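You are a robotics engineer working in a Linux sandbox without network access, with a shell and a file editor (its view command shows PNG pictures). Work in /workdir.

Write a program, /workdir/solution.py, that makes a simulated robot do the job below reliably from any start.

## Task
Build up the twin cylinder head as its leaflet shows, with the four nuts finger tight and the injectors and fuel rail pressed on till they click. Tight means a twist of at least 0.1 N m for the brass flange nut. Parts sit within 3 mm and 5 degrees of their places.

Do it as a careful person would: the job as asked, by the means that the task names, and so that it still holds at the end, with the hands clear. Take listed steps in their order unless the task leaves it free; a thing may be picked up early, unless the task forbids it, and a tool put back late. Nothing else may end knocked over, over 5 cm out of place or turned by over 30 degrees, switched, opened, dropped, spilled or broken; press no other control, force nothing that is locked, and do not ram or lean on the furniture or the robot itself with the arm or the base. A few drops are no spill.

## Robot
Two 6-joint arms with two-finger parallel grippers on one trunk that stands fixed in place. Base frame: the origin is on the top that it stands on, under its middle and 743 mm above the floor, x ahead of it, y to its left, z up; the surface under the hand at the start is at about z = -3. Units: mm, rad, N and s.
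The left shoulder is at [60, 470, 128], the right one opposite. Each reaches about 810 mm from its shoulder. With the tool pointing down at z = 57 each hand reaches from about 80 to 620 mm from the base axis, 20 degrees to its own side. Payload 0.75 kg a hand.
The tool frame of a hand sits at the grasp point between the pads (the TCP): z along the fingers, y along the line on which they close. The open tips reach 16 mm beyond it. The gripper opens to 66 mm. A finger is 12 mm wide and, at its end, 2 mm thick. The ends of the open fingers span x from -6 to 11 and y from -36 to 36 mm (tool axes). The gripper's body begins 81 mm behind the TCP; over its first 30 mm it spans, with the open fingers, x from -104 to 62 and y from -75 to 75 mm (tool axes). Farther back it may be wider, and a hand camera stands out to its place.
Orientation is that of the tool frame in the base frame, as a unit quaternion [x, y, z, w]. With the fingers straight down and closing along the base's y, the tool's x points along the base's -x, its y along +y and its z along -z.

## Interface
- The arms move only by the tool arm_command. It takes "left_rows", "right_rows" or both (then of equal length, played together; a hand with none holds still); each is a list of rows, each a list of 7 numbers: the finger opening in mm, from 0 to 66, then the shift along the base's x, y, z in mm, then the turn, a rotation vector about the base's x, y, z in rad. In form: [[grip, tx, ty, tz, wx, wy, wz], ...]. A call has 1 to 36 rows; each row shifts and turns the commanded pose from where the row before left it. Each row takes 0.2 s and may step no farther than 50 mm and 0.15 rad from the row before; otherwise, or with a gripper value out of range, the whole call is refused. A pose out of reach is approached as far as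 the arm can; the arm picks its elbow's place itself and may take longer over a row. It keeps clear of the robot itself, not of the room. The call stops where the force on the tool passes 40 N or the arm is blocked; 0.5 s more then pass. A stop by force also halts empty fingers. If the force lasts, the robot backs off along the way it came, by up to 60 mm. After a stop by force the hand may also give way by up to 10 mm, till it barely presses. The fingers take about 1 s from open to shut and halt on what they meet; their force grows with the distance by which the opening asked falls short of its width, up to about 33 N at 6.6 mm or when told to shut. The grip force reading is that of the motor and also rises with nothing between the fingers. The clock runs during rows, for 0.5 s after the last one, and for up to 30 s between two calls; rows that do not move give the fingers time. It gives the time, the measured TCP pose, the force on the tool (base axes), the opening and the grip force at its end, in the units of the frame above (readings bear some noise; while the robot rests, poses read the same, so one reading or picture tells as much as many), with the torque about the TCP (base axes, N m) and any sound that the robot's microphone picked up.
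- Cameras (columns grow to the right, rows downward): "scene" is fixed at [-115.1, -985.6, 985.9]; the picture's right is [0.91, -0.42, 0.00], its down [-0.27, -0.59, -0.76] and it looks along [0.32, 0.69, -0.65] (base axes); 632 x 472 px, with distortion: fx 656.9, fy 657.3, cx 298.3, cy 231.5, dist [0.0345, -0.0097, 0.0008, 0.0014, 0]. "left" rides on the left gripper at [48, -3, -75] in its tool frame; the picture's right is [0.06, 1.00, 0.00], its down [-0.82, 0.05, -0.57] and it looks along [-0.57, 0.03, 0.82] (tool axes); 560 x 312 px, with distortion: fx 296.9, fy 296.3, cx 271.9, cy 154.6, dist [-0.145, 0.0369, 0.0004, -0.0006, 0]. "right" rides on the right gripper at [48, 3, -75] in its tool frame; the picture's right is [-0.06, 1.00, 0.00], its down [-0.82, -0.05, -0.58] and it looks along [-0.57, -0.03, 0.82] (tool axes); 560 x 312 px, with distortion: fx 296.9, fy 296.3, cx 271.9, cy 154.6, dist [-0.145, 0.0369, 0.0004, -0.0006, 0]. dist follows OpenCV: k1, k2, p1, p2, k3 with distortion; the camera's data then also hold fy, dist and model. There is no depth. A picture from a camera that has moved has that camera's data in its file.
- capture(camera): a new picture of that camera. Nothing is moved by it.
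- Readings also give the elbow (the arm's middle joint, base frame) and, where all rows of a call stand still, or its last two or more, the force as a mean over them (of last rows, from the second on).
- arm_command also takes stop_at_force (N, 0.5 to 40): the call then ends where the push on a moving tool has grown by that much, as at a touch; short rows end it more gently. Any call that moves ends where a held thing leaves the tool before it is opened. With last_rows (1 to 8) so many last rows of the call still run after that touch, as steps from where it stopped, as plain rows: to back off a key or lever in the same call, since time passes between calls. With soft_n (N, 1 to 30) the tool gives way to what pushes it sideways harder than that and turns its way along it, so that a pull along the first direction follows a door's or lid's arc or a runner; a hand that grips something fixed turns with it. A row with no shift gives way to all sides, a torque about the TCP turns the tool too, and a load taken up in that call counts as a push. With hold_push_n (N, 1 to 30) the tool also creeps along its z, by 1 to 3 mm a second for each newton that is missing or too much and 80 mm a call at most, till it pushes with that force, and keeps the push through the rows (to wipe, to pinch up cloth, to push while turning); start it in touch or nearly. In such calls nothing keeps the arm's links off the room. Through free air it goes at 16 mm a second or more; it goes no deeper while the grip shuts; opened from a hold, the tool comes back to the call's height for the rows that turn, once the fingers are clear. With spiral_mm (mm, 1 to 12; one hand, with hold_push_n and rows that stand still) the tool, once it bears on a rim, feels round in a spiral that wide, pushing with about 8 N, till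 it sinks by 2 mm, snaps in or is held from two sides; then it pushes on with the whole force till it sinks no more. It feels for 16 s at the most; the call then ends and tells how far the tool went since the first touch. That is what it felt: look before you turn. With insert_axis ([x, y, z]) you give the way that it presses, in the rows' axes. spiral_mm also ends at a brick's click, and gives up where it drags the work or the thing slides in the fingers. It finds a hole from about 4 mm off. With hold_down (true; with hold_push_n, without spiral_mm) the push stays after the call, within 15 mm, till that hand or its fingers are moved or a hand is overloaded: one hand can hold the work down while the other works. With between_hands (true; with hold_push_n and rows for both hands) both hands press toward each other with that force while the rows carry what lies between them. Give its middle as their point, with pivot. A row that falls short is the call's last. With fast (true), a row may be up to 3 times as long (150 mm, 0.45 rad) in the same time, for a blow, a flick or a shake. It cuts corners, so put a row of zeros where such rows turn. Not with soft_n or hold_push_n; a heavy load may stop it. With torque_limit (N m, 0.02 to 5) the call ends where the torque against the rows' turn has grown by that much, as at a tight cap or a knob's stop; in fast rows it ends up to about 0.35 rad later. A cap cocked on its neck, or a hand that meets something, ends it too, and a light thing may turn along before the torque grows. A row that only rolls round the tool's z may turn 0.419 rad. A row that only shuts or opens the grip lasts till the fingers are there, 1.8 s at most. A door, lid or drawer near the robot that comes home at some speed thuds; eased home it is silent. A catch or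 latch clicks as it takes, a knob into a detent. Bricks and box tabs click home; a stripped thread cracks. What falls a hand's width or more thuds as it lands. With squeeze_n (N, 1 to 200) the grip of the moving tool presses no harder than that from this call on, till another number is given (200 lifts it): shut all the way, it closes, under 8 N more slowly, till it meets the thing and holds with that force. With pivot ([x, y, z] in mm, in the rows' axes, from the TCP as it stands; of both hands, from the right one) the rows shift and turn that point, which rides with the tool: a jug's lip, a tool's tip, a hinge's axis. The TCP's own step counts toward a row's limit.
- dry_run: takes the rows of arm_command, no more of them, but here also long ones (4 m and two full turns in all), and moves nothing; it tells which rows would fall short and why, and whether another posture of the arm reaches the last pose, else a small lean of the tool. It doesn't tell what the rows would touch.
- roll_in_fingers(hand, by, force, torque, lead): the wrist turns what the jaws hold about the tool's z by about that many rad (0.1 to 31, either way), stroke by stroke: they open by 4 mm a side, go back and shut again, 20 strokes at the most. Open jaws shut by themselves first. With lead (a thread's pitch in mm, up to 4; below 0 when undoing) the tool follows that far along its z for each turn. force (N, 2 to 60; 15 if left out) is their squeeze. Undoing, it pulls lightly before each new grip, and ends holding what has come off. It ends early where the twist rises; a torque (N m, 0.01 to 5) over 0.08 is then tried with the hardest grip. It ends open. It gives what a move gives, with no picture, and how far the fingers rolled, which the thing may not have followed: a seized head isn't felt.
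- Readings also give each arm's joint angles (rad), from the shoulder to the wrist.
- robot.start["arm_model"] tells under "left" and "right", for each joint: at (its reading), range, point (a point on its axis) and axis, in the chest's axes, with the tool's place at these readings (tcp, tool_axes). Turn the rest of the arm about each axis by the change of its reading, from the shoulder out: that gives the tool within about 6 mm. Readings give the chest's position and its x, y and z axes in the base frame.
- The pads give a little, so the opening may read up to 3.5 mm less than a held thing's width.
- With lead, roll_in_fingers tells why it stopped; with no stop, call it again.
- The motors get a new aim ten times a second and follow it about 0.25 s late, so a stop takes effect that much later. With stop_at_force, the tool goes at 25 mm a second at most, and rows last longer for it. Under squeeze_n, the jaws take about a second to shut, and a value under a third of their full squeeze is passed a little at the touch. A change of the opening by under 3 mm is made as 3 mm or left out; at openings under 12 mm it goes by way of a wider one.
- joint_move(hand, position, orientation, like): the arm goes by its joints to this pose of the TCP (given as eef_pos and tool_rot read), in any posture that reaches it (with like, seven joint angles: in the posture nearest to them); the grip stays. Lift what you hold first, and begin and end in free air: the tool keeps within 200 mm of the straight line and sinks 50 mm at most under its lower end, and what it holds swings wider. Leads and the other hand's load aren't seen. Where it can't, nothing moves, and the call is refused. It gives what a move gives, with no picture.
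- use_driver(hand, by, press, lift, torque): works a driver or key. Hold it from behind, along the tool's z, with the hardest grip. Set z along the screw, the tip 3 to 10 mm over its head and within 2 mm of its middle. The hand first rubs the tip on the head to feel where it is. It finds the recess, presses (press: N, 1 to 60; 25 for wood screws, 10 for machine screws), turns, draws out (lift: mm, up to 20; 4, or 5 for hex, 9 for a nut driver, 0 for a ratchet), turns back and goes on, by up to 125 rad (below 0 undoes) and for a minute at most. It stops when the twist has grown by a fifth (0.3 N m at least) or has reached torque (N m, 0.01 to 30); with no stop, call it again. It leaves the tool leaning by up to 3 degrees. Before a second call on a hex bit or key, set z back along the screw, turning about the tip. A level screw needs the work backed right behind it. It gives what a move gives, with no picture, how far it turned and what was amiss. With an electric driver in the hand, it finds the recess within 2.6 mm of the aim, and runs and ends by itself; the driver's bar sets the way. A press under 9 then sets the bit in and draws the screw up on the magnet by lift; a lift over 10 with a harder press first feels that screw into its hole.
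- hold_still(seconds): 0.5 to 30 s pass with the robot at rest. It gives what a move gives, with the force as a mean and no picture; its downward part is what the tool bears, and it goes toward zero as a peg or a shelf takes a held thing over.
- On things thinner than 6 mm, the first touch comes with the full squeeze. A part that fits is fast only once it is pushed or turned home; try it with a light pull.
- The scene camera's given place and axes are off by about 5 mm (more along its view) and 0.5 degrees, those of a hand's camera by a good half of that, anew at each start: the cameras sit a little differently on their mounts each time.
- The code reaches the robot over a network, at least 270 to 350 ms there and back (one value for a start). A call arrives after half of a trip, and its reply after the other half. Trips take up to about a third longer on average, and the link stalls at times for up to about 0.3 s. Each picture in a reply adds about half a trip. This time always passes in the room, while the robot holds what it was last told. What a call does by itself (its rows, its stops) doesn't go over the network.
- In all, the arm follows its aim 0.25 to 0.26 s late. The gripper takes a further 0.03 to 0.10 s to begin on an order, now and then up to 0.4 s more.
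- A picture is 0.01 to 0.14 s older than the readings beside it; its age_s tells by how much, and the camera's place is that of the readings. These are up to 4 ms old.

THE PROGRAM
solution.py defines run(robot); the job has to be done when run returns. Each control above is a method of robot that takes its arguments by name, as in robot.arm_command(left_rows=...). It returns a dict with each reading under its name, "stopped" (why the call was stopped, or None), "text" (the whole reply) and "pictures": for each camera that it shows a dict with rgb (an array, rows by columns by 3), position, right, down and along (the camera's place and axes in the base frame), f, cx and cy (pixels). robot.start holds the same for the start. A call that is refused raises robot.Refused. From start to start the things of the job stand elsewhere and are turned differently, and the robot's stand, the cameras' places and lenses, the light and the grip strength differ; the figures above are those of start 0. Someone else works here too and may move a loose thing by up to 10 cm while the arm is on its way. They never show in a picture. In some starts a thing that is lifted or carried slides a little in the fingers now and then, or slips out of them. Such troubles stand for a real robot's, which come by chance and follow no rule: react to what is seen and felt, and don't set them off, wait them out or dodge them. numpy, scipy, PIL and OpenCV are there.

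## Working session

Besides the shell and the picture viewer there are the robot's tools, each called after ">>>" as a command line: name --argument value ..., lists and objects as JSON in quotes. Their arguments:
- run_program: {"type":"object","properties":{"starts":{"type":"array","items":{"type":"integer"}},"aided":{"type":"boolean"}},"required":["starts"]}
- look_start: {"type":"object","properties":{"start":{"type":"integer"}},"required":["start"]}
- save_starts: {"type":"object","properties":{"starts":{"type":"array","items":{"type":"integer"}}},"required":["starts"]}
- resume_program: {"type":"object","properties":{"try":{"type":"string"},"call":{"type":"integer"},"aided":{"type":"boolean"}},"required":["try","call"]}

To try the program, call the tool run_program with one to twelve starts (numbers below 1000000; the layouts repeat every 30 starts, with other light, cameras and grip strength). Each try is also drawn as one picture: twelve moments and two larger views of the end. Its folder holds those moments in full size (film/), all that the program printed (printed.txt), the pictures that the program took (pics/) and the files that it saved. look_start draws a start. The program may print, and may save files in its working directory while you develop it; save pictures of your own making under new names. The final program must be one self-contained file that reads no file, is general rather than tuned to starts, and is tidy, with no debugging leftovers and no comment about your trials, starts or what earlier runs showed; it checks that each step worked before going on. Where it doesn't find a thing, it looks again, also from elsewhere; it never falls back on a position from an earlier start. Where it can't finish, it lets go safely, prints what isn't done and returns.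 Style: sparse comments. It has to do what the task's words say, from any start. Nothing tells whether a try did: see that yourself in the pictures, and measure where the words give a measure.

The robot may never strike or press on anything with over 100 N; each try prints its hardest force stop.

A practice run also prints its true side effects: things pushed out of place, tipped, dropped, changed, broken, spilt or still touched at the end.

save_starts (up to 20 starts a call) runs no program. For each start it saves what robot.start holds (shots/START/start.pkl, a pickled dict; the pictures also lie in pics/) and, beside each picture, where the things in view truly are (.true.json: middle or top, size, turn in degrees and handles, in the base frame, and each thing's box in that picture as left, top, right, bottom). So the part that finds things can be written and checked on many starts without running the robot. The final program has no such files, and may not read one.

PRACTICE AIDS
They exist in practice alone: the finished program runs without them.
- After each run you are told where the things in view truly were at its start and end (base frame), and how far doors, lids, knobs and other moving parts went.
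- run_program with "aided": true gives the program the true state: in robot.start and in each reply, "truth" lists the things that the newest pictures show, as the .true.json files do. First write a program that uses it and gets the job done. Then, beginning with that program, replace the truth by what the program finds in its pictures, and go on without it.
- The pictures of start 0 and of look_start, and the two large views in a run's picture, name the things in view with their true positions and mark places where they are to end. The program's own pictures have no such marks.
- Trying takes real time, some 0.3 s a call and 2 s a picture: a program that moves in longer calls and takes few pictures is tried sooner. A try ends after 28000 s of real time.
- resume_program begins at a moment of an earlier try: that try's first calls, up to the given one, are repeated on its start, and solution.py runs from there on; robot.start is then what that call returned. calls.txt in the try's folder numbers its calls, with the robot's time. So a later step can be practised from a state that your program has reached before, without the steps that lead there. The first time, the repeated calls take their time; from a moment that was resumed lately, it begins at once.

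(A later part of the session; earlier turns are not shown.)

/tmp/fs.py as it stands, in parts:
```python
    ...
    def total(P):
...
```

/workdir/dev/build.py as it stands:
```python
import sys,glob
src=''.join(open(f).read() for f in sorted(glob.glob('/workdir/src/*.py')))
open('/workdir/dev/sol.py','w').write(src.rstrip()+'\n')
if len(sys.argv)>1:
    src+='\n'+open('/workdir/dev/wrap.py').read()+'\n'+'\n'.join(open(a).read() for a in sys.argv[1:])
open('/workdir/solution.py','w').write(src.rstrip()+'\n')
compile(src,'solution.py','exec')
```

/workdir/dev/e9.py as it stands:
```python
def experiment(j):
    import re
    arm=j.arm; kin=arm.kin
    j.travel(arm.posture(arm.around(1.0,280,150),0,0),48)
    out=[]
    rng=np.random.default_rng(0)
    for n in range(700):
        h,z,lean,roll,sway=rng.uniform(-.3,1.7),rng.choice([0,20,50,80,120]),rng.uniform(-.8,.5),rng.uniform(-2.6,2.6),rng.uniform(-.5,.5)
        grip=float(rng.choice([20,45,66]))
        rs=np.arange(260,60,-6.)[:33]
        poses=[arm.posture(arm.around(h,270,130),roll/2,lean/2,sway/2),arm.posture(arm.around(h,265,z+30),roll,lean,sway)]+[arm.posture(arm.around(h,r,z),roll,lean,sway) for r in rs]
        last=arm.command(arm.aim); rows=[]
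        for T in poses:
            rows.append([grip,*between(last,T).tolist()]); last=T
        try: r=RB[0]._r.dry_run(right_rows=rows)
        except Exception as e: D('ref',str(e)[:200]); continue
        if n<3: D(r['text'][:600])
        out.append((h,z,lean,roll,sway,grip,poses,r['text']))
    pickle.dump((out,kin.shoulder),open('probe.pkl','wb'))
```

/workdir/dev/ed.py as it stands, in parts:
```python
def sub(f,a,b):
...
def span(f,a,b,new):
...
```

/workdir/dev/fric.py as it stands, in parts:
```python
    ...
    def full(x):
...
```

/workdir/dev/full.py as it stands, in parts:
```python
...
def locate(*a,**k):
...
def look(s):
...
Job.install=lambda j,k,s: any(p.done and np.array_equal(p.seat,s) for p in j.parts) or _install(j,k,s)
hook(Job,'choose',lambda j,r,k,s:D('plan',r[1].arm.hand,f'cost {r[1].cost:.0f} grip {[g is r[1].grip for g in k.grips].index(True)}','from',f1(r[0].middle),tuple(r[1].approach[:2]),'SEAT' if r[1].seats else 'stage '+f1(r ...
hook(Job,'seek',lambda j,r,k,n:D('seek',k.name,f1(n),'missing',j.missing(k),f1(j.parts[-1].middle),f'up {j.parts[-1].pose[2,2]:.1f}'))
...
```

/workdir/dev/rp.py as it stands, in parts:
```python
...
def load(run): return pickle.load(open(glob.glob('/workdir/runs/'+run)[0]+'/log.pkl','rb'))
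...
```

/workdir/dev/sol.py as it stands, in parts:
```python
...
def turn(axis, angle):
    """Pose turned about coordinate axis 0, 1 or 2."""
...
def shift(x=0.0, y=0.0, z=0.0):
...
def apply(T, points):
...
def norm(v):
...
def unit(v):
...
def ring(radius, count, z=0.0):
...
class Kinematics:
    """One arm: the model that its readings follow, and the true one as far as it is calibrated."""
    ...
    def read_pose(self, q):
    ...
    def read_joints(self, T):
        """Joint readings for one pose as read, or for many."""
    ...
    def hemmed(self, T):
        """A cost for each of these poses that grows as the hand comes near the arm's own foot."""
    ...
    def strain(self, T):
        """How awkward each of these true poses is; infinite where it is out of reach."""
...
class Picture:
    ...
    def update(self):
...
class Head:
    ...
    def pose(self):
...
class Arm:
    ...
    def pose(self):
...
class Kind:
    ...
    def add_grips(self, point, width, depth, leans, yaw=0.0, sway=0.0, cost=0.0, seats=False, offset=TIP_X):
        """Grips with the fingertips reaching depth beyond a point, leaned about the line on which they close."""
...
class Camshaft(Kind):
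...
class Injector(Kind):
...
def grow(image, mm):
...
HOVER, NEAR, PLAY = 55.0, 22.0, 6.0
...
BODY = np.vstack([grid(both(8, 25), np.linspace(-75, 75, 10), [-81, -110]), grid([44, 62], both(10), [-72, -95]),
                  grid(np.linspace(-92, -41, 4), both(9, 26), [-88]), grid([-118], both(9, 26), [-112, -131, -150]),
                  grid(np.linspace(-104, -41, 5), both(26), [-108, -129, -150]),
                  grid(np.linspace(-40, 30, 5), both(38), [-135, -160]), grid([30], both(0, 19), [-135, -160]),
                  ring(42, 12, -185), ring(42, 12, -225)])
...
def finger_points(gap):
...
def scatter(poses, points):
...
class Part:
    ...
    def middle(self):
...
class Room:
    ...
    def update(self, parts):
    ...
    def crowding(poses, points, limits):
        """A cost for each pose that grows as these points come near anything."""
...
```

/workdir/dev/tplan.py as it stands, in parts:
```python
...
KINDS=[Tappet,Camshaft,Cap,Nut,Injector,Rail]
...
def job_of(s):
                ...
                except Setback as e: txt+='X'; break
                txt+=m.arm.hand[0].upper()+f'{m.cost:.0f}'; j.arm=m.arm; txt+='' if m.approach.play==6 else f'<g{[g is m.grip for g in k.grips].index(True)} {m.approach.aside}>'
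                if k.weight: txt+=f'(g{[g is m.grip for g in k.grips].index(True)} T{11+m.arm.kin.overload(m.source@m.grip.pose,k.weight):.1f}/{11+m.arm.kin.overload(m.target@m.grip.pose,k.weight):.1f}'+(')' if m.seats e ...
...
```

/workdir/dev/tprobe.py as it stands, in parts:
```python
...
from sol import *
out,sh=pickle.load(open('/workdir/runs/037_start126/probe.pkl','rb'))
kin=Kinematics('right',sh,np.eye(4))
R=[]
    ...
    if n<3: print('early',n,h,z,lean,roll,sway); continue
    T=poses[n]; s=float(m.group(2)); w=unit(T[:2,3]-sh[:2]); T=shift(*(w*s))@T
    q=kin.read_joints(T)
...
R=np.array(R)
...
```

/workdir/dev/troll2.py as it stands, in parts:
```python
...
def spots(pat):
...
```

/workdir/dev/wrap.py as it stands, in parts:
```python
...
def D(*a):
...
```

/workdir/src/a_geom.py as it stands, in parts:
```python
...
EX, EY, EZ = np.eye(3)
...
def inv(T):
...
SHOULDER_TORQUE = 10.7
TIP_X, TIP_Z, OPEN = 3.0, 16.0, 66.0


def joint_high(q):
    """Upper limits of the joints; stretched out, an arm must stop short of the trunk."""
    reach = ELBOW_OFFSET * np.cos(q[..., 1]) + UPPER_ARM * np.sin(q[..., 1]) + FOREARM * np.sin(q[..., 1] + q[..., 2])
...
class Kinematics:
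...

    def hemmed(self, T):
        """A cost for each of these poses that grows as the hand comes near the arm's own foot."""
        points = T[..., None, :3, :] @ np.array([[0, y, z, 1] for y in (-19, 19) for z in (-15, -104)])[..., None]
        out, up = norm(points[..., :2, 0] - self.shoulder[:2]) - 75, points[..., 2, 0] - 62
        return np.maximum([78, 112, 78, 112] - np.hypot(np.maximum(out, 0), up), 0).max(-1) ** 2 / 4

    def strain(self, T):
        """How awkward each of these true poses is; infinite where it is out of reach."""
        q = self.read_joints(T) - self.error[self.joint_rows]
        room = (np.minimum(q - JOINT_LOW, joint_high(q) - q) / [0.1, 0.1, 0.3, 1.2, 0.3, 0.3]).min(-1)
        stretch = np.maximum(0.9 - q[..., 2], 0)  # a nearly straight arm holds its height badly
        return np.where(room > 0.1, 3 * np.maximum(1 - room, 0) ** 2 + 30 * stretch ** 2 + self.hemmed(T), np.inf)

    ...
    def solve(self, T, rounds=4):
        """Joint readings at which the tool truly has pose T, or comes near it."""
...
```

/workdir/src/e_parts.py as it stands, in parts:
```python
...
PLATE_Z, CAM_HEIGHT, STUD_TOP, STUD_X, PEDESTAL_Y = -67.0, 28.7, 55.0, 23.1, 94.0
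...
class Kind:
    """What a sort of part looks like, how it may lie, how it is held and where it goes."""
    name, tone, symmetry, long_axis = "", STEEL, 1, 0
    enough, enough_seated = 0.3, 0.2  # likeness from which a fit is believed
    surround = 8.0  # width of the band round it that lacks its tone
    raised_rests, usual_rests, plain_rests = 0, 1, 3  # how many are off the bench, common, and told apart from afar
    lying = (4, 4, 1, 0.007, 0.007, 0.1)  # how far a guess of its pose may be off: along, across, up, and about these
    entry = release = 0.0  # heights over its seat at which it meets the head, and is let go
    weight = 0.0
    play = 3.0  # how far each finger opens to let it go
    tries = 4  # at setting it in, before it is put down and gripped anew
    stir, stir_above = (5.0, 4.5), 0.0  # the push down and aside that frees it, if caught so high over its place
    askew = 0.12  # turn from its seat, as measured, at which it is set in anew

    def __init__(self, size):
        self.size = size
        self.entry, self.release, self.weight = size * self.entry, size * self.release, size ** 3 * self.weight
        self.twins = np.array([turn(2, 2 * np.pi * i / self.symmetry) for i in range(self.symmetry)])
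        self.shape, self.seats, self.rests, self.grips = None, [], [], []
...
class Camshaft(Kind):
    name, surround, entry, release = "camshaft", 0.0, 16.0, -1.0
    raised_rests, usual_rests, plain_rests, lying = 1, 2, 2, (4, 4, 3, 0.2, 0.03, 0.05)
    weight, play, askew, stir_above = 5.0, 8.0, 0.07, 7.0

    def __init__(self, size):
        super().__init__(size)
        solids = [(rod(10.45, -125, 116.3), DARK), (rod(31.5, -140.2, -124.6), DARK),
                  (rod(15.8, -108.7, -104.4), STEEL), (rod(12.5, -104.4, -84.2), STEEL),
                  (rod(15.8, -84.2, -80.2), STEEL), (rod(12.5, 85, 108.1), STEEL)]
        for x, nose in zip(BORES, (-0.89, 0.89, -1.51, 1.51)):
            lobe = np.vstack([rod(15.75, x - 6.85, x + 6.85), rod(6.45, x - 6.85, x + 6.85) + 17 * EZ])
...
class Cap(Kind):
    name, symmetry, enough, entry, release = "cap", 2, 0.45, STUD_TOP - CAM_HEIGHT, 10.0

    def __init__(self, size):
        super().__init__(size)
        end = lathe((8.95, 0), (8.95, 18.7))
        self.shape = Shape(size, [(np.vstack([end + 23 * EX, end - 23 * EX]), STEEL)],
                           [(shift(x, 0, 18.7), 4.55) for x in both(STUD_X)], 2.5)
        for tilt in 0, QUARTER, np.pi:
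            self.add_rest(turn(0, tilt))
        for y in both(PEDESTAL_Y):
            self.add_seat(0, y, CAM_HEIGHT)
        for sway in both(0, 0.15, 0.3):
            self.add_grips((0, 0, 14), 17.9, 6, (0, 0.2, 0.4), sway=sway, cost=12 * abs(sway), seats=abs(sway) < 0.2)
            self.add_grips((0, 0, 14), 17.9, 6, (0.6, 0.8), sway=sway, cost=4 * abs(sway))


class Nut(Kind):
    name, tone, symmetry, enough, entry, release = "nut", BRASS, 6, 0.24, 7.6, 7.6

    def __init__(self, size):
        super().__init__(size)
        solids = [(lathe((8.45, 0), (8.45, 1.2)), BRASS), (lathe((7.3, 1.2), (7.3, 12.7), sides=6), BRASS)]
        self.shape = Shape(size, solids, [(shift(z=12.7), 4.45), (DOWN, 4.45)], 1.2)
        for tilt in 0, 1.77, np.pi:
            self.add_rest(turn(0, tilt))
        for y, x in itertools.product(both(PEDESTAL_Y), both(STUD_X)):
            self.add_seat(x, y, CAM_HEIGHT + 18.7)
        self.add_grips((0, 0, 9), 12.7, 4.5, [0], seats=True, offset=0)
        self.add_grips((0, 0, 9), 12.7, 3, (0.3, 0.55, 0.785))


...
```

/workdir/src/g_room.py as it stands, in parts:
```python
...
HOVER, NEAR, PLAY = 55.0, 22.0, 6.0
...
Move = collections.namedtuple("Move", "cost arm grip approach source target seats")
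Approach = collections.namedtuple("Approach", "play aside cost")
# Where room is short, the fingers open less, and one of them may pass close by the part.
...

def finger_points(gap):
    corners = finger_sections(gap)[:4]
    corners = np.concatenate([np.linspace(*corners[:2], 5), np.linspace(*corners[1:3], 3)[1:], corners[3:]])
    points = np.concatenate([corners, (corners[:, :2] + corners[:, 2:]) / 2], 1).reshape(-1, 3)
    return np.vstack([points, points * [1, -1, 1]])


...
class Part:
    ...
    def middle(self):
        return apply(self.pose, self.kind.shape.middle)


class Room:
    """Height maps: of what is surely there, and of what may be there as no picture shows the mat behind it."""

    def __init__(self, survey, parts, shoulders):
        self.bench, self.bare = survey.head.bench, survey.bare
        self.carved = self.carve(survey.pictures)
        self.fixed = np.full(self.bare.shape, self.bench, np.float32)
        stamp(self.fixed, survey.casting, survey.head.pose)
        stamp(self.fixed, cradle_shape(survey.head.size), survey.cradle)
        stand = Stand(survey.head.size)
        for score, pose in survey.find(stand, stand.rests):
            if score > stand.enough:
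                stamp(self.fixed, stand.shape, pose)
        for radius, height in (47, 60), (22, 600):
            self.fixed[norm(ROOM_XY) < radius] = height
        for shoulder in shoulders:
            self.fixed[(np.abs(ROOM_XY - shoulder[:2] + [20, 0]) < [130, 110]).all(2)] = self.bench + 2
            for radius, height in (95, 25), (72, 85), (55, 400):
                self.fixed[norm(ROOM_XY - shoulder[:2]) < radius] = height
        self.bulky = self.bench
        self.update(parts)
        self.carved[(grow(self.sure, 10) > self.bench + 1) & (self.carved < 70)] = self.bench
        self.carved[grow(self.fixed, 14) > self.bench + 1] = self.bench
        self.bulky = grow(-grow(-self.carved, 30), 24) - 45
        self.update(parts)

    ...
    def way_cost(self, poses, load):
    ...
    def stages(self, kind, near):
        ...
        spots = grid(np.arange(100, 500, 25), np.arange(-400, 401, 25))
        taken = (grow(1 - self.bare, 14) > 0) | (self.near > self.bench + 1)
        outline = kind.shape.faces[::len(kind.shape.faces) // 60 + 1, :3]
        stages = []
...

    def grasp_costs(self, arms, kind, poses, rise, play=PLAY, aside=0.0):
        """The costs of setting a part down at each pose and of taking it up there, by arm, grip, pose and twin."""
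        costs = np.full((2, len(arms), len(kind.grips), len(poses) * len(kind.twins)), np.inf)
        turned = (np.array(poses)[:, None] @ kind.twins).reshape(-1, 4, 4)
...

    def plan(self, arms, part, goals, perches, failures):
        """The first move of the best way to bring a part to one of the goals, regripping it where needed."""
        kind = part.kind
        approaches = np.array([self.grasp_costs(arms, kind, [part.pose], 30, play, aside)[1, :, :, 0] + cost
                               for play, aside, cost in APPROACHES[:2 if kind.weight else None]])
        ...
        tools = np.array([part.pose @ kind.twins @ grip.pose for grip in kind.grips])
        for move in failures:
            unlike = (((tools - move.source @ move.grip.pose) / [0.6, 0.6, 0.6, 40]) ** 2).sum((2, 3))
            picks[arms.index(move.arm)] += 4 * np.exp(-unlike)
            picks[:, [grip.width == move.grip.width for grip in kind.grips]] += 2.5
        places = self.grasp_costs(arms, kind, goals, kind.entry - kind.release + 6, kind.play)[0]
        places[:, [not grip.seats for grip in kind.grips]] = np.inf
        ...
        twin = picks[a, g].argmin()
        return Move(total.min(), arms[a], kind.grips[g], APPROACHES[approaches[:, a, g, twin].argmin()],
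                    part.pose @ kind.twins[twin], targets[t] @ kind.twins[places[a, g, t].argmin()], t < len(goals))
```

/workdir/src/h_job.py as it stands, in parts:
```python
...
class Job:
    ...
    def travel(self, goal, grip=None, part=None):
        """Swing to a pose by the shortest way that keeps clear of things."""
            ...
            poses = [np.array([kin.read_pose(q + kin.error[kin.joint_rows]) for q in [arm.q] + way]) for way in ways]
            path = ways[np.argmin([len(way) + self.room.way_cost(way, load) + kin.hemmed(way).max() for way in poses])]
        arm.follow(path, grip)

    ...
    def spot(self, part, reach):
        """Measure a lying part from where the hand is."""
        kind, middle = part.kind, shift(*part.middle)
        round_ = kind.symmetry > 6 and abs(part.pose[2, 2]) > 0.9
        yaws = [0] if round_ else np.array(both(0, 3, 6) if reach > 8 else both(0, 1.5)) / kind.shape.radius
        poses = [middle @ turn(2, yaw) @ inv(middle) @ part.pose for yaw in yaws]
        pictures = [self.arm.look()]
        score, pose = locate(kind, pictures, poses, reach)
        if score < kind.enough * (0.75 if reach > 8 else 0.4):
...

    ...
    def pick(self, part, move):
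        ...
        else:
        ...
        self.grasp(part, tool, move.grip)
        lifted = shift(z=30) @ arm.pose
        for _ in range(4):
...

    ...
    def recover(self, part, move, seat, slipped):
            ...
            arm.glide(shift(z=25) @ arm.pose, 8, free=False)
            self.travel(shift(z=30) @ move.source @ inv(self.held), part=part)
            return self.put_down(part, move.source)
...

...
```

```bash
cd /workdir/dev; python3 - <<'EOF'
from tplan import *
j=job_of(6); k=j.kinds[2]; p=min((p for p in j.parts if p.kind is k),key=lambda p:p.middle[0]); print(p.middle, j.head.bench)
j.room.update([o for o in j.parts if o is not p]); kin=j.arms[1].kin; r=j.room; o=[]
for g,grip in enumerate(k.grips):
  for tw in k.twins:
    T=p.pose@tw@grip.pose; Ts=np.array([T,shift(z=30)@T,T@shift(z=-NEAR),T@shift(z=-HOVER)])
    o.append((kin.hemmed(Ts).max(),g,kin.hemmed(Ts),kin.strain(Ts)-kin.hemmed(Ts),r.crowding(Ts[:1],finger_points(30),r.finger_limits),r.crowding(Ts[:1],BODY,r.body_limits),kin.read_joints(T)))
o.sort(key=lambda x:x[0])
np.set_printoptions(precision=1)
for x in o[:8]: print(*x[1:])
EOF
```

```text
[ 140.06 -356.83    1.16] -8.337088406757388
48 [24.5 98.3  7.6  0. ] [0. 0. 0. 0.] [0.8] [4.7] [ 1.5  0.2  2.5 -0.4  1.3 -0.6]
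46 [ 36.4 105.4  18.8   0. ] [0.1 0.  0.  0. ] [0.8] [4.] [ 1.4  0.1  2.5 -0.3  1.2 -0.8]
49 [ 38.9 107.   14.3   0. ] [0. 0. 0. 0.] [0.8] [0.] [ 1.5  0.2  2.5 -0.4  1.3  2.5]
44 [ 49.8 114.5  34.2   0. ] [0.3 0.1 0.1 0. ] [0.7] [1.1] [ 1.3 -0.   2.5 -0.2  1.1 -0.9]
47 [ 52.5 116.5  28.2   0. ] [0.1 0.  0.  0. ] [0.8] [0.8] [ 1.4  0.1  2.5 -0.3  1.2  2.4]
38 [ 29.2 122.2  20.8   0. ] [0.1 0.  0.  0. ] [0.7] [1.2] [ 1.6  0.2  2.5 -0.4  1.2 -0.5]
42 [ 63.9 126.   53.3   0. ] [0.6 0.3 0.2 0. ] [1.8] [4.2] [ 1.1 -0.1  2.6 -0.1  1.  -1.1]
45 [ 66.6 128.5  46.    0. ] [0.3 0.1 0.1 0. ] [0.8] [1.1] [ 1.2 -0.1  2.6 -0.2  1.1  2.2]
```

```bash
cd /workdir/dev; python3 - <<'EOF'
from tplan import *
o=[]
for s in range(30):
    F=pickle.load(open(f'/tmp/world{s}.pkl','rb'))
    for K,n,x in zip(KINDS,(4,1,2,4,2,1),F):
        for _,T in x[:n]:
            m=apply(T,[0,0,33 if K is Injector else 0]); o.append((round(min(norm(m[:2]-[60,y]) for y in (470,-470))),s,K.__name__))
print(sorted(o)[:16])
EOF
```

```text
[(120, 24, 'Nut'), (138, 15, 'Nut'), (139, 6, 'Cap'), (157, 15, 'Nut'), (159, 19, 'Injector'), (165, 13, 'Injector'), (167, 19, 'Nut'), (168, 18, 'Nut'), (174, 13, 'Nut'), (182, 23, 'Tappet'), (183, 4, 'Tappet'), (184, 10, 'Cap'), (192, 14, 'Nut'), (192, 16, 'Injector'), (193, 7, 'Tappet'), (195, 28, 'Nut')]
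```

```bash
cd /workdir && python3 - <<'EOF'
s=open('dev/e9.py').read()
s=s.replace("range(700)","range(1500)").replace("rng.choice([0,20,50,80,120]),rng.uniform(-.8,.5),rng.uniform(-2.6,2.6),rng.uniform(-.5,.5)","rng.uniform(-5,70),rng.uniform(-1,.2),rng.uniform(-2.9,2.9),rng.uniform(-.7,.7)")
s=s.replace("np.arange(260,60,-6.)[:33]","np.arange(33)*-2.+np.interp(lean,(-1,-.4,.2),(160,175,205))").replace("rng.uniform(-.3,1.7)","rng.uniform(-.6,1.7)").replace("if n<3: D(r['text'][:600])","pass")
open('dev/e9.py','w').write(s)
EOF
python3 dev/build.py dev/full.py dev/e9.py
```

```text
(no output)
```

>>> resume_program --try "036_start126" --call 342

```text
start 126: the program ran to its end; ended at 1240 s after 1501 calls; force stops 0; side effects: none; picture: runs/038_start126/film.png
truly, at the start (base frame, mm): shimmed tappet middle [251.0, 286.0, 5.0], turned 1.0 degrees; shimmed tappet middle [462.0, 229.0, 5.0], turned -92.0 degrees; shimmed tappet middle [637.0, 233.0, 5.0], turned 144.0 degrees; shimmed tappet middle [404.0, 287.0, 5.0], turned 127.0 degrees; camshaft middle [194.0, 33.0, 15.0], turned -132.0 degrees; cam bearing cap middle [138.0, -358.0, 2.0], turned -140.0 degrees; cam bearing cap middle [232.0, -279.0, 2.0], turned -8.0 degrees; brass flange nut middle [130.0, -177.0, -1.0], turned 12.0 degrees; brass flange nut middle [319.0, -294.0, -1.0], turned 66.0 degrees; brass flange nut middle [327.0, -466.0, -1.0], turned 95.0 degrees; brass flange nut middle [369.0, -212.0, -1.0], turned -120.0 degrees; port injector middle [458.0, -89.0, 2.0], turned -132.0 degrees; port injector middle [487.0, -182.0, 2.0], turned -99.0 degrees; fuel rail middle [484.0, -438.0, 3.0], turned -167.0 degrees; cylinder head leaflet middle [664.0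, -163.0, 122.0], turned -98.0 degrees
truly, at the end (base frame, mm): shimmed tappet middle [352.0, -38.0, 71.0], turned 49.0 degrees; shimmed tappet middle [347.0, -81.0, 71.0], turned -152.0 degrees; shimmed tappet middle [356.0, 0.0, 71.0], turned -120.0 degrees; shimmed tappet middle [343.0, -120.0, 71.0], turned 65.0 degrees; camshaft middle [352.0, -41.0, 102.0], turned -96.0 degrees; cam bearing cap middle [138.0, -358.0, 2.0], turned -140.0 degrees; cam bearing cap middle [360.0, 35.0, 112.0], turned -96.0 degrees; brass flange nut middle [130.0, -177.0, -1.0], turned 12.0 degrees; brass flange nut middle [319.0, -294.0, -1.0], turned 66.0 degrees; port injector middle [458.0, -89.0, 2.0], turned -132.0 degrees; port injector middle [487.0, -182.0, 2.0], turned -99.0 degrees; fuel rail middle [484.0, -438.0, 3.0], turned -167.0 degrees; long lead boot middle [335.0, 424.0, 2.0], turned -6.0 degrees; long lead boot middle [294.0, 436.0, 2.0], turned -6.0 degrees; long lead boot middle [378.0, 427.0, 2.0], turned -6.0 degrees; long lead boot middle [251.0, 433.0, 2.0], turned -6.0 degrees
```

```bash
cd /workdir && sed -i 's/037_start126/038_start126/; s/if n<3: print(.*continue/if n<3: continue/; s/s=float(m.group(2)); w/s=float(m.group(2)); SH.append(s); w/; s/^R=\[\]/R=[]; SH=[]/' dev/tprobe.py && python3 - <<'EOF'
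import sys; sys.path.insert(0,'/workdir/dev')
from tprobe import *
np.set_printoptions(precision=1,suppress=True,linewidth=200)
print(len(R),collections.Counter(SH).most_common(6))
S=R[(R[:,9]<2.74)&(R[:,2]<-.35)]
h,z,lean,roll,sway,grip,r=S[:,:7].T
T=np.array([kin.read_pose(q) for q in S[:,7:]]); T[:,:2,3]-=sh[:2]
im=np.full((600,1200,3),255,np.uint8)
def plot(k,x,y,c=None):
    ox,oy=400*(k%3),300*(k//3)
    c=np.zeros(len(x)) if c is None else (c-c.min())/np.ptp(c)
    for a,b,cc in zip((x-x.min())/np.ptp(x),y,c): cv2.circle(im,(int(ox+10+380*a),int(oy+150-b*6)),2,(int(255*(1-cc)),0,int(255*cc)),-1)
    cv2.rectangle(im,(ox,oy),(ox+400,oy+300),(0,0,0))
rad=unit(T[:,:3,3]*[1,1,0]); d=np.einsum('ni,nij->nj',rad,T[:,:3,:3])
F=dict(z=np.c_[z,z*z,z*lean],h=np.c_[[f(k*h) for k in (1,2,3,4,6,8) for f in (np.sin,np.cos)]].T,dy=np.c_[abs(d[:,1]),d[:,1]**2],dx=np.c_[d[:,0],abs(d[:,0])],dz=np.c_[d[:,2]],g=np.c_[grip])
A=np.c_[np.ones(len(S)),*F.values()]; c=np.linalg.lstsq(A,r,rcond=None)[0]; e=r-A@c; print(len(S),e.std())
i=1
for k,((n,f),x) in enumerate(zip(F.items(),(z,h,d[:,1],d[:,0],d[:,2],grip))):
    y=f@c[i:i+f.shape[1]]; i+=f.shape[1]; plot(k,x,y-y.mean()+e,z if n!='z' else h)
cv2.imwrite('/workdir/v/a.jpg',im)
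EOF
```

```text
1414 [(4.0, 720), (5.0, 352), (3.0, 331), (6.0, 11)]
815 4.235227016259082
```

View /workdir/v/a.jpg

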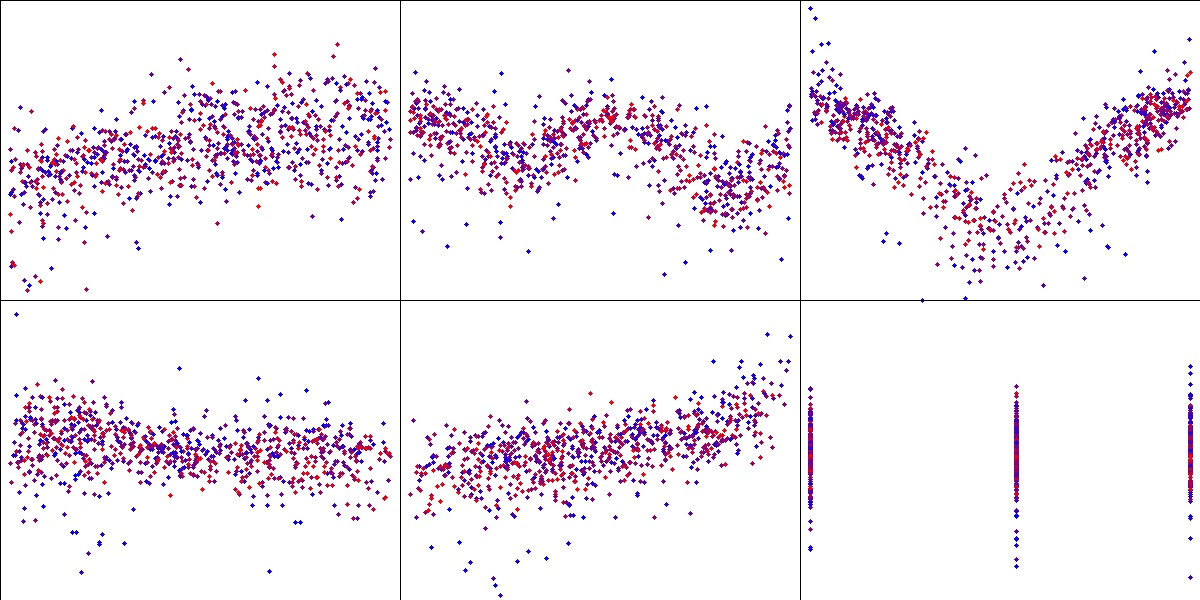

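```bash
cd /workdir && python3 - <<'EOF'
import sys; sys.path.insert(0,'/workdir/dev')
from tprobe import *
from scipy.optimize import least_squares
np.set_printoptions(precision=1,suppress=True,linewidth=200)
S=R[(R[:,9]<2.74)]
T=np.array([kin.read_pose(q) for q in S[:,7:]]); T[:,:2,3]-=sh[:2]
def box(P,c,hs):
    d=np.abs(P-c)-hs
    return norm(np.maximum(d,0))+np.minimum(d.max(-1),0)
def clear(x,n):
    H=x[5:].reshape(n,4); c=[]
    for xx,a,s,rho in H:
        P=scatter(T,np.array([[xx,a,-s],[xx,-a,-s]]))
        c.append(box(P,[x[0],0,x[1]],x[2:5]).min(1)-rho)
    return np.min(c,0)
for H in ([0,25,5,60],[0,30,90,80]),([0,25,0,60],[0,25,40,60],[0,30,110,80]),([0,25,0,60],[0,25,40,60],[20,30,100,70],[-40,10,110,60]):
  for hs in (50,40,20),(65,55,40):
    x0=np.r_[0,50,hs,np.ravel(H)]
    f=least_squares(lambda x:clear(x,len(H)),x0,loss='soft_l1',f_scale=2)
    e=clear(f.x,len(H)); print(f.x,round(e.std(),1),np.percentile(e,[0,5,95,99,100]))
EOF
```

```text
[-12.   57.2  35.5  17.9  -3.1   2.2  23.9  -2.7 101.2  -0.5  30.4  76.4 131.2] 4.6 [-15.9  -7.1   7.1  12.   27.5]
[-12.   57.2  35.5  17.9  -3.1   2.2  23.9  -2.7 101.2  -0.5  30.4  76.4 131.2] 4.6 [-15.9  -7.1   7.1  12.   27.5]
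[ -9.   57.4  32.7  18.   -2.7   2.2  23.9  -2.9 100.9  -2.6 120.4 273.9 199.4  -0.3  30.5  73.5 129.3] 4.6 [-15.4  -7.    7.2  12.7  28.7]
[-11.3  57.5  35.8  18.5  -3.3   2.8  23.9  -2.8 100.2 -22.   49.3  27.7  85.6   1.9  31.5  86.1 132.3] 4.4 [-15.6  -6.4   7.   11.6  29.3]
[-12.3  57.1  36.2  18.   -3.2   2.2  23.9  -2.9 100.8  -4.3  14.8  44.2  55.1   0.1  31.3  73.4 128.8 -99.5  34.6 104.8  84.8] 4.5 [-15.6  -6.9   7.1  12.   21.6]
[-12.6  57.3  37.4  18.6  -3.3   2.9  23.7  -3.8  99.3 -17.3  45.4  27.3  90.2   2.8  32.6  83.4 130.  -72.1  13.5 163.3 147.5] 4.2 [-15.2  -6.4   7.1  11.6  19.4]
```

```bash
cd /workdir && python3 - <<'EOF'
import sys; sys.path.insert(0,'/workdir/dev')
from tprobe import *
from scipy.optimize import least_squares
np.set_printoptions(precision=1,suppress=True,linewidth=200)
S=R[(R[:,9]<2.74)]
T=np.array([kin.read_pose(q) for q in S[:,7:]]); T[:,:2,3]-=sh[:2]
def clear(x,m,n):
    B=x[:4*m].reshape(m,4); H=x[4*m:].reshape(n,4); H=np.vstack([H,H*[1,-1,1,1]])
    P=scatter(T,H[:,:3])
    return (norm(P[:,:,None]-B[:,:3])-B[:,3]-H[:,3,None]).min((1,2))
rng=np.random.default_rng(0)
for m,n in (2,2),(3,2),(4,2),(4,3),(5,4):
    best=None
    for it in range(8):
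        B=np.c_[ring(35,m)[:,:2]+rng.normal(0,15,(m,2)),rng.normal(55,15,m),np.full(m,70)]
        H=np.c_[rng.normal(0,5,n),np.full(n,25),np.linspace(0,-100,n),np.linspace(25,55,n)]
        x0=np.r_[B.ravel(),H.ravel()]
        f=least_squares(lambda x:np.r_[clear(x,m,n),(x-x0)/30],x0,loss='soft_l1',f_scale=2,max_nfev=60)
        if best is None or f.cost<best.cost: best=f
    e=clear(best.x,m,n); print(m,n,*best.x.reshape(-1,4),round(e.std(),1),np.percentile(e,[0,5,95,99,100]))
EOF
```

```text
2 2 [37.3 26.  56.3 53.5] [-13.4 -14.5  57.8 104.1] [ 2.6 23.6  3.2 32.5] [ -0.1  31.4 -77.2  61.3] 4.3 [-20.4  -7.1   6.2  12.2  28.8]
3 2 [36.2 25.3 56.1 64.3] [-19.8  32.4  59.9  70.3] [ 33.8 -22.1  57.4  68.6] [ 2.6 23.6  3.5 22.6] [ -0.3  31.1 -73.7  50.8] 3.9 [-14.9  -5.9   5.9  11.5  28.9]
4 2 [ 36.7 -22.6  57.1  64.3] [36.3 25.3 56.  62.7] [-19.9  30.7  59.7  70.4] [ -6.3 -33.2 116.8  80.2] [ 2.6 23.6  3.2 24.3] [ -0.4  31.  -75.5  53.2] 3.9 [-15.   -6.1   6.   11.2  28.3]
4 3 [36.3 25.4 56.3 71.3] [-20.7  34.3  58.   75.5] [ 7.2 78.7 76.1 25.4] [ 37.1 -22.7  57.4  72.8] [ 3.  22.8  8.  13.1] [ -0.   28.7 -35.3  28.3] [ -0.8  32.  -98.1  51.9] 3.4 [-14.5  -5.6   4.2  10.8  26.4]
5 4 [36.4 25.5 57.5 68.1] [-18.4  29.9  60.   76.1] [-30.9 104.   89.2   1.8] [-16.4 -27.8  38.6  70. ] [ 38.4 -23.5  57.5  68.4] [ 3.  22.9  6.8 16.8] [-15.3  41.6 -28.6  12.7] [ 20.7  46.  -36.9  10.9] [  -1.9   29.2 -111.7   61.9] 3.0 [-15.4  -4.    3.8   9.7  24. ]
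```

```bash
cd /workdir && python3 - <<'EOF'
import sys; sys.path.insert(0,'/workdir/dev')
from ed import *
span('src/a_geom.py','''    def hemmed(self, T):''','''    def strain(self, T):''','''    def hemmed(self, q):
        """A cost that grows as the hand comes near the arm's own foot."""
        points = apply(self.read_pose(q), HAND_BALLS[:, :3]) - self.shoulder
        return max(10 - (norm(points[:, None] - FOOT_CORNERS) - HAND_BALLS[:, 3:]).min(), 0) ** 2 / 4

    def lifted(self, T):
        """A pose over this one, and farther from the arm's foot where that is close."""
        way = (T[:3, 3] - self.shoulder) * [1, 1, 0]
        return shift(*30 * EZ + np.clip(200 - norm(way), 0, 35) * unit(way)) @ T

''')
sub('src/a_geom.py',''' + self.hemmed(T), np.inf)''',''', np.inf)''')
sub('src/a_geom.py','''TIP_X, TIP_Z, OPEN = 3.0, 16.0, 66.0
''','''TIP_X, TIP_Z, OPEN = 3.0, 16.0, 66.0
# The robot keeps these balls (middle in the tool's frame, radius) off these points (from the shoulder).
HAND_BALLS = np.array([[3, 23, 4, 87], [3, -23, 4, 87], [0, 31, -76, 116], [0, -31, -76, 116]])
FOOT_CORNERS = np.array([[36.5, 24.5, -71], [36.5, -24.5, -71], [-22, 37, -69], [-22, -37, -69]])
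''')
sub('src/h_job.py','''            path = ways[np.argmin([len(way) + self.room.way_cost(way, load) + kin.hemmed(way).max() for way in poses])]''','''            costs = [len(way) + self.room.way_cost(way, load) for way in poses]
            path = ways[np.argmin(np.add(costs, [max(map(kin.hemmed, way)) for way in ways]))]''')
sub('src/h_job.py','lifted = shift(z=30) @ arm.pose','lifted = arm.kin.lifted(arm.pose)')
sub('src/h_job.py','self.travel(shift(z=30) @ move.source @ inv(self.held), part=part)','self.travel(arm.kin.lifted(move.source @ inv(self.held)), part=part)')
sub('src/g_room.py','''        self.bench, self.bare = survey.head.bench, survey.bare
''','''        self.bench, self.bare, self.shoulders = survey.head.bench, survey.bare, np.array(shoulders)
''')
sub('src/g_room.py','''        taken = (grow(1 - self.bare, 14) > 0)''','''        spots = spots[norm(spots[:, None] - self.shoulders[:, :2]).min(1) > 210]
        taken = (grow(1 - self.bare, 14) > 0)''')
sub('src/g_room.py','''        for move in failures:
''','''        for a, g, t in np.argwhere((picks < np.inf) & (norm(self.shoulders - part.middle) < 280)[:, None, None]):
            kin = arms[a].kin
            picks[a, g, t] += max(kin.hemmed(kin.solve(tools[g, t] @ shift(z=-back), 1)) for back in (0, NEAR, HOVER))
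        for move in failures:
''')
EOF
python3 dev/build.py dev/full.py; cd dev; python3 tplan.py '[6,24,15,19,13,18,23,10]' tap cap nut inj
```

```text
6 tap L7R0 L2 L1 L10 | cap R8L0 R32R0 | nut R7L0 R8L0 R0 R13R0 | inj R21R12L1 R22R12R0 23s
24 tap R0 L1 L0 L0 | cap R4 R1 | nut R1 R5 R1 R31R0 | inj R15R3 R13R1 10s
15 tap R0 R1 L7 L8R0 | cap R0 R1 | nut R0 R2 R9R0 R10R0 | inj R12R0 R21R12R1 17s
19 tap L1 L0 L0 L0 | cap R7L0 R2 | nut R7L0 R8L0 R5 R10R0 | inj R14L1 R41<g281 3.4>L1 15s
13 tap R0 R1 R1 L7R0 | cap R1 R2 | nut R0 R0 R0 R2 | inj R13R1 R23R1 13s
18 tap L7R0 L1 L0 L12L0 | cap R10L0 R17 | nut L0 L0 R0 R3 | inj R22R12L1 R19R1 22s
23 tap L0 L1 L1 L1 | cap R7L0 R0 | nut L0 L0 R0 R0 | inj R13L1 R12L1 12s
10 tap R0 R6 L8R0 L8R0 | cap R10 R5 | nut R0 R5 R9R0 R11R0 | inj R12R1 R12R1 16s
```

```bash
cd /workdir && python3 - <<'EOF'
import sys; sys.path.insert(0,'/workdir/dev')
from ed import *
span('src/g_room.py','Approach = collections','def finger_points','''Approach = collections.namedtuple("Approach", "play aside skew cost")
# Where room is short, the fingers open less, or one passes close by the part, or they turn it as they close.
APPROACHES = [Approach(PLAY, 0, 0, 0), Approach(3, 0, 0, 8), Approach(4, 3.4, 0, 10), Approach(4, -3.4, 0, 10),
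              Approach(19, 0, 0.55, 10), Approach(19, 0, -0.55, 10)]


''')
sub('src/g_room.py','''        return apply(self.pose, self.kind.shape.middle)
''','''        return apply(self.pose, self.kind.shape.middle)

    def turned(self, yaw):
        return shift(*self.middle) @ turn(2, yaw) @ shift(*-self.middle) @ self.pose
''')
span('src/g_room.py','    def plan(self','        places = self.grasp_costs','''    def pick_costs(self, arms, part, approach, failures):
        """The costs of taking a part up from where it lies, by arm, grip and twin."""
        kind, pose = part.kind, part.turned(approach.skew)
        costs = self.grasp_costs(arms, kind, [pose], 30, approach.play, approach.aside)[1, :, :, 0] + approach.cost
        tools = np.array([pose @ kind.twins @ grip.pose for grip in kind.grips])
        for a, g, t in np.argwhere((costs < np.inf) & (norm(self.shoulders - part.middle) < 280)[:, None, None]):
            kin = arms[a].kin
            costs[a, g, t] += max(kin.hemmed(kin.solve(tools[g, t] @ shift(z=-back), 1)) for back in (0, NEAR, HOVER))
        for move in failures:
            unlike = (((tools - move.source @ move.grip.pose) / [0.6, 0.6, 0.6, 40]) ** 2).sum((2, 3))
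            costs[arms.index(move.arm)] += 4 * np.exp(-unlike)
            costs[:, [grip.width == move.grip.width for grip in kind.grips]] += 2.5
        return costs

    def plan(self, arms, part, goals, perches, failures):
        """The first move of the best way to bring a part to one of the goals, regripping it where needed."""
        kind = part.kind
        approaches = np.array([self.pick_costs(arms, part, way, failures) for way in APPROACHES[:kind.approaches]])
        picks = approaches.min(0)
''')
sub('src/g_room.py','''        return Move(total.min(), arms[a], kind.grips[g], APPROACHES[approaches[:, a, g, twin].argmin()],
                    part.pose @ kind.twins[twin], targets[t] @ kind.twins[places[a, g, t].argmin()], t < len(goals))''','''        approach = APPROACHES[approaches[:, a, g, twin].argmin()]
        return Move(total.min(), arms[a], kind.grips[g], approach, part.turned(approach.skew) @ kind.twins[twin],
                    targets[t] @ kind.twins[places[a, g, t].argmin()], t < len(goals))''')
sub('src/e_parts.py','''    weight = 0.0
''','''    weight = 0.0
    approaches = 4  # how many of the ways of coming at it may be used
''')
sub('src/e_parts.py','weight, play, askew, stir_above = 5.0, 8.0, 0.07, 7.0','weight, approaches, play, askew, stir_above = 5.0, 2, 8.0, 0.07, 7.0')
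sub('src/e_parts.py','''STUD_TOP - CAM_HEIGHT, 10.0
''','''STUD_TOP - CAM_HEIGHT, 10.0
    approaches = 6
''')
sub('src/e_parts.py','''0.24, 7.6, 7.6
''','''0.24, 7.6, 7.6
    approaches = 6
''')
sub('src/h_job.py','''        kind, middle = part.kind, shift(*part.middle)
        round_''','''        kind = part.kind
        round_''')
sub('src/h_job.py','''        poses = [middle @ turn(2, yaw) @ inv(middle) @ part.pose for yaw in yaws]
        pictures = [self.arm.look()]
        score, pose = locate(kind, pictures, poses, reach)''','''        pictures = [self.arm.look()]
        score, pose = locate(kind, pictures, [part.turned(yaw) for yaw in yaws], reach)''')
sub('dev/full.py','approach[:2]','approach[:3]')
sub('dev/tplan.py','{m.approach.aside}>','{m.approach.aside} {m.approach.skew}>')
EOF
python3 dev/build.py dev/full.py; cd dev; python3 tplan.py '[6,24,15,18]' cap nut
```

```text
6 cap R8L0 R17<g34 0 -0.55> | nut R7L0 R8L0 R0 R13R0 5s
24 cap R4 R1 | nut R1 R5 R1 R31R0 2s
15 cap R0 R1 | nut R0 R2 R9R0 R10R0 3s
18 cap R10L0 R17 | nut L0 L0 R0 R3 4s
```

```bash
cd /workdir/dev; python3 - <<'EOF'
from tplan import *
j=job_of(24); k=j.kinds[3]; kin=j.arms[1].kin; p=min((p for p in j.parts if p.kind is k),key=lambda p:norm(p.middle-kin.shoulder)); print(p.middle, j.head.bench)
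j.room.update([o for o in j.parts if o is not p]);  r=j.room; o=[]
k.add_grips((0, 0, 9), 12.7, 3, (0.95,))
for g,grip in enumerate(k.grips):
  for sk in 0,.28,-.28,.55:
   for tw in k.twins:
    T=p.turned(sk)@tw@grip.pose; Ts=np.array([T,T@shift(z=-NEAR),T@shift(z=-HOVER)])
    h=np.array([kin.hemmed(kin.solve(T)) for T in Ts]); h=10-2*np.sqrt(h)
    o.append((-h.min(),g,sk,h,kin.strain(Ts),r.crowding(Ts[:1],finger_points(30),r.finger_limits),r.crowding(Ts[:1],BODY,r.body_limits),kin.read_joints(T)))
o.sort(key=lambda x:x[0])
np.set_printoptions(precision=1)
for x in o[:16]: print(*x[1:])
EOF
```

```text
[ 179.95 -474.52    4.73] -1.1134398129859875
8 0.28 [ 7.2 10.  10. ] [0. 0. 0.] [0.] [152.] [ 0.   0.3  2.3 -0.   1.4 -0. ]
9 0.28 [ 5.3 10.  10. ] [inf inf inf] [0.] [1.] [ 0.   0.3  2.3 -0.   1.5  3.1]
6 0.28 [ 5.3 10.  10. ] [0. 0. 0.] [0.] [5.4] [ 0.   0.2  2.4 -0.   1.3 -0. ]
8 0 [ 5. 10. 10.] [0. 0. 0.] [0.] [150.2] [-0.1  0.3  2.3  0.1  1.4  0. ]
7 0.28 [ 3.3 10.  10. ] [inf inf inf] [0.] [0.] [ 0.   0.2  2.4 -0.   1.3  3.1]
6 0 [ 3.1 10.  10. ] [0. 0. 0.] [0.] [5.7] [-0.1  0.2  2.4  0.1  1.3  0. ]
4 0.28 [ 2.6  7.6 10. ] [0.2 0.  0. ] [0.] [0.] [ 0.  -0.   2.5 -0.   1.2 -0. ]
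9 0 [ 2.2 10.  10. ] [inf inf inf] [0.] [1.] [-0.1  0.3  2.3  0.1  1.4 -3.1]
5 0.28 [ 0.8  5.9 10. ] [inf inf inf] [0.] [0.9] [ 0.  -0.   2.5 -0.   1.2  3.1]
8 0.55 [ 0.6 10.  10. ] [0. 0. 0.] [0.] [146.2] [ 0.2  0.3  2.3 -0.1  1.4 -0.1]
4 0 [ 0.5  4.9 10. ] [0.2 0.  0. ] [0.] [0.] [-0.1 -0.   2.5  0.1  1.2  0.1]
7 0 [ 0.2  9.7 10. ] [inf inf inf] [0.] [0.] [-0.1  0.2  2.4  0.1  1.3 -3.1]
8 -0.28 [-0.2 10.  10. ] [0. 0. 0.] [0.] [143.8] [-0.3  0.3  2.3  0.2  1.4  0.1]
9 0.55 [-0.3 10.  10. ] [inf inf inf] [0.] [0.8] [ 0.2  0.3  2.4 -0.1  1.4  3.1]
6 0.55 [-1.2  7.2 10. ] [0. 0. 0.] [0.] [1.3] [ 0.2  0.2  2.4 -0.1  1.3 -0.1]
7 0.55 [-1.8  6.7 10. ] [inf inf inf] [0.] [0.] [ 0.2  0.2  2.4 -0.1  1.3  3.1]
```

```bash
cd /workdir
python3 dev/build.py dev/full.py
```

```text
(no output)
```

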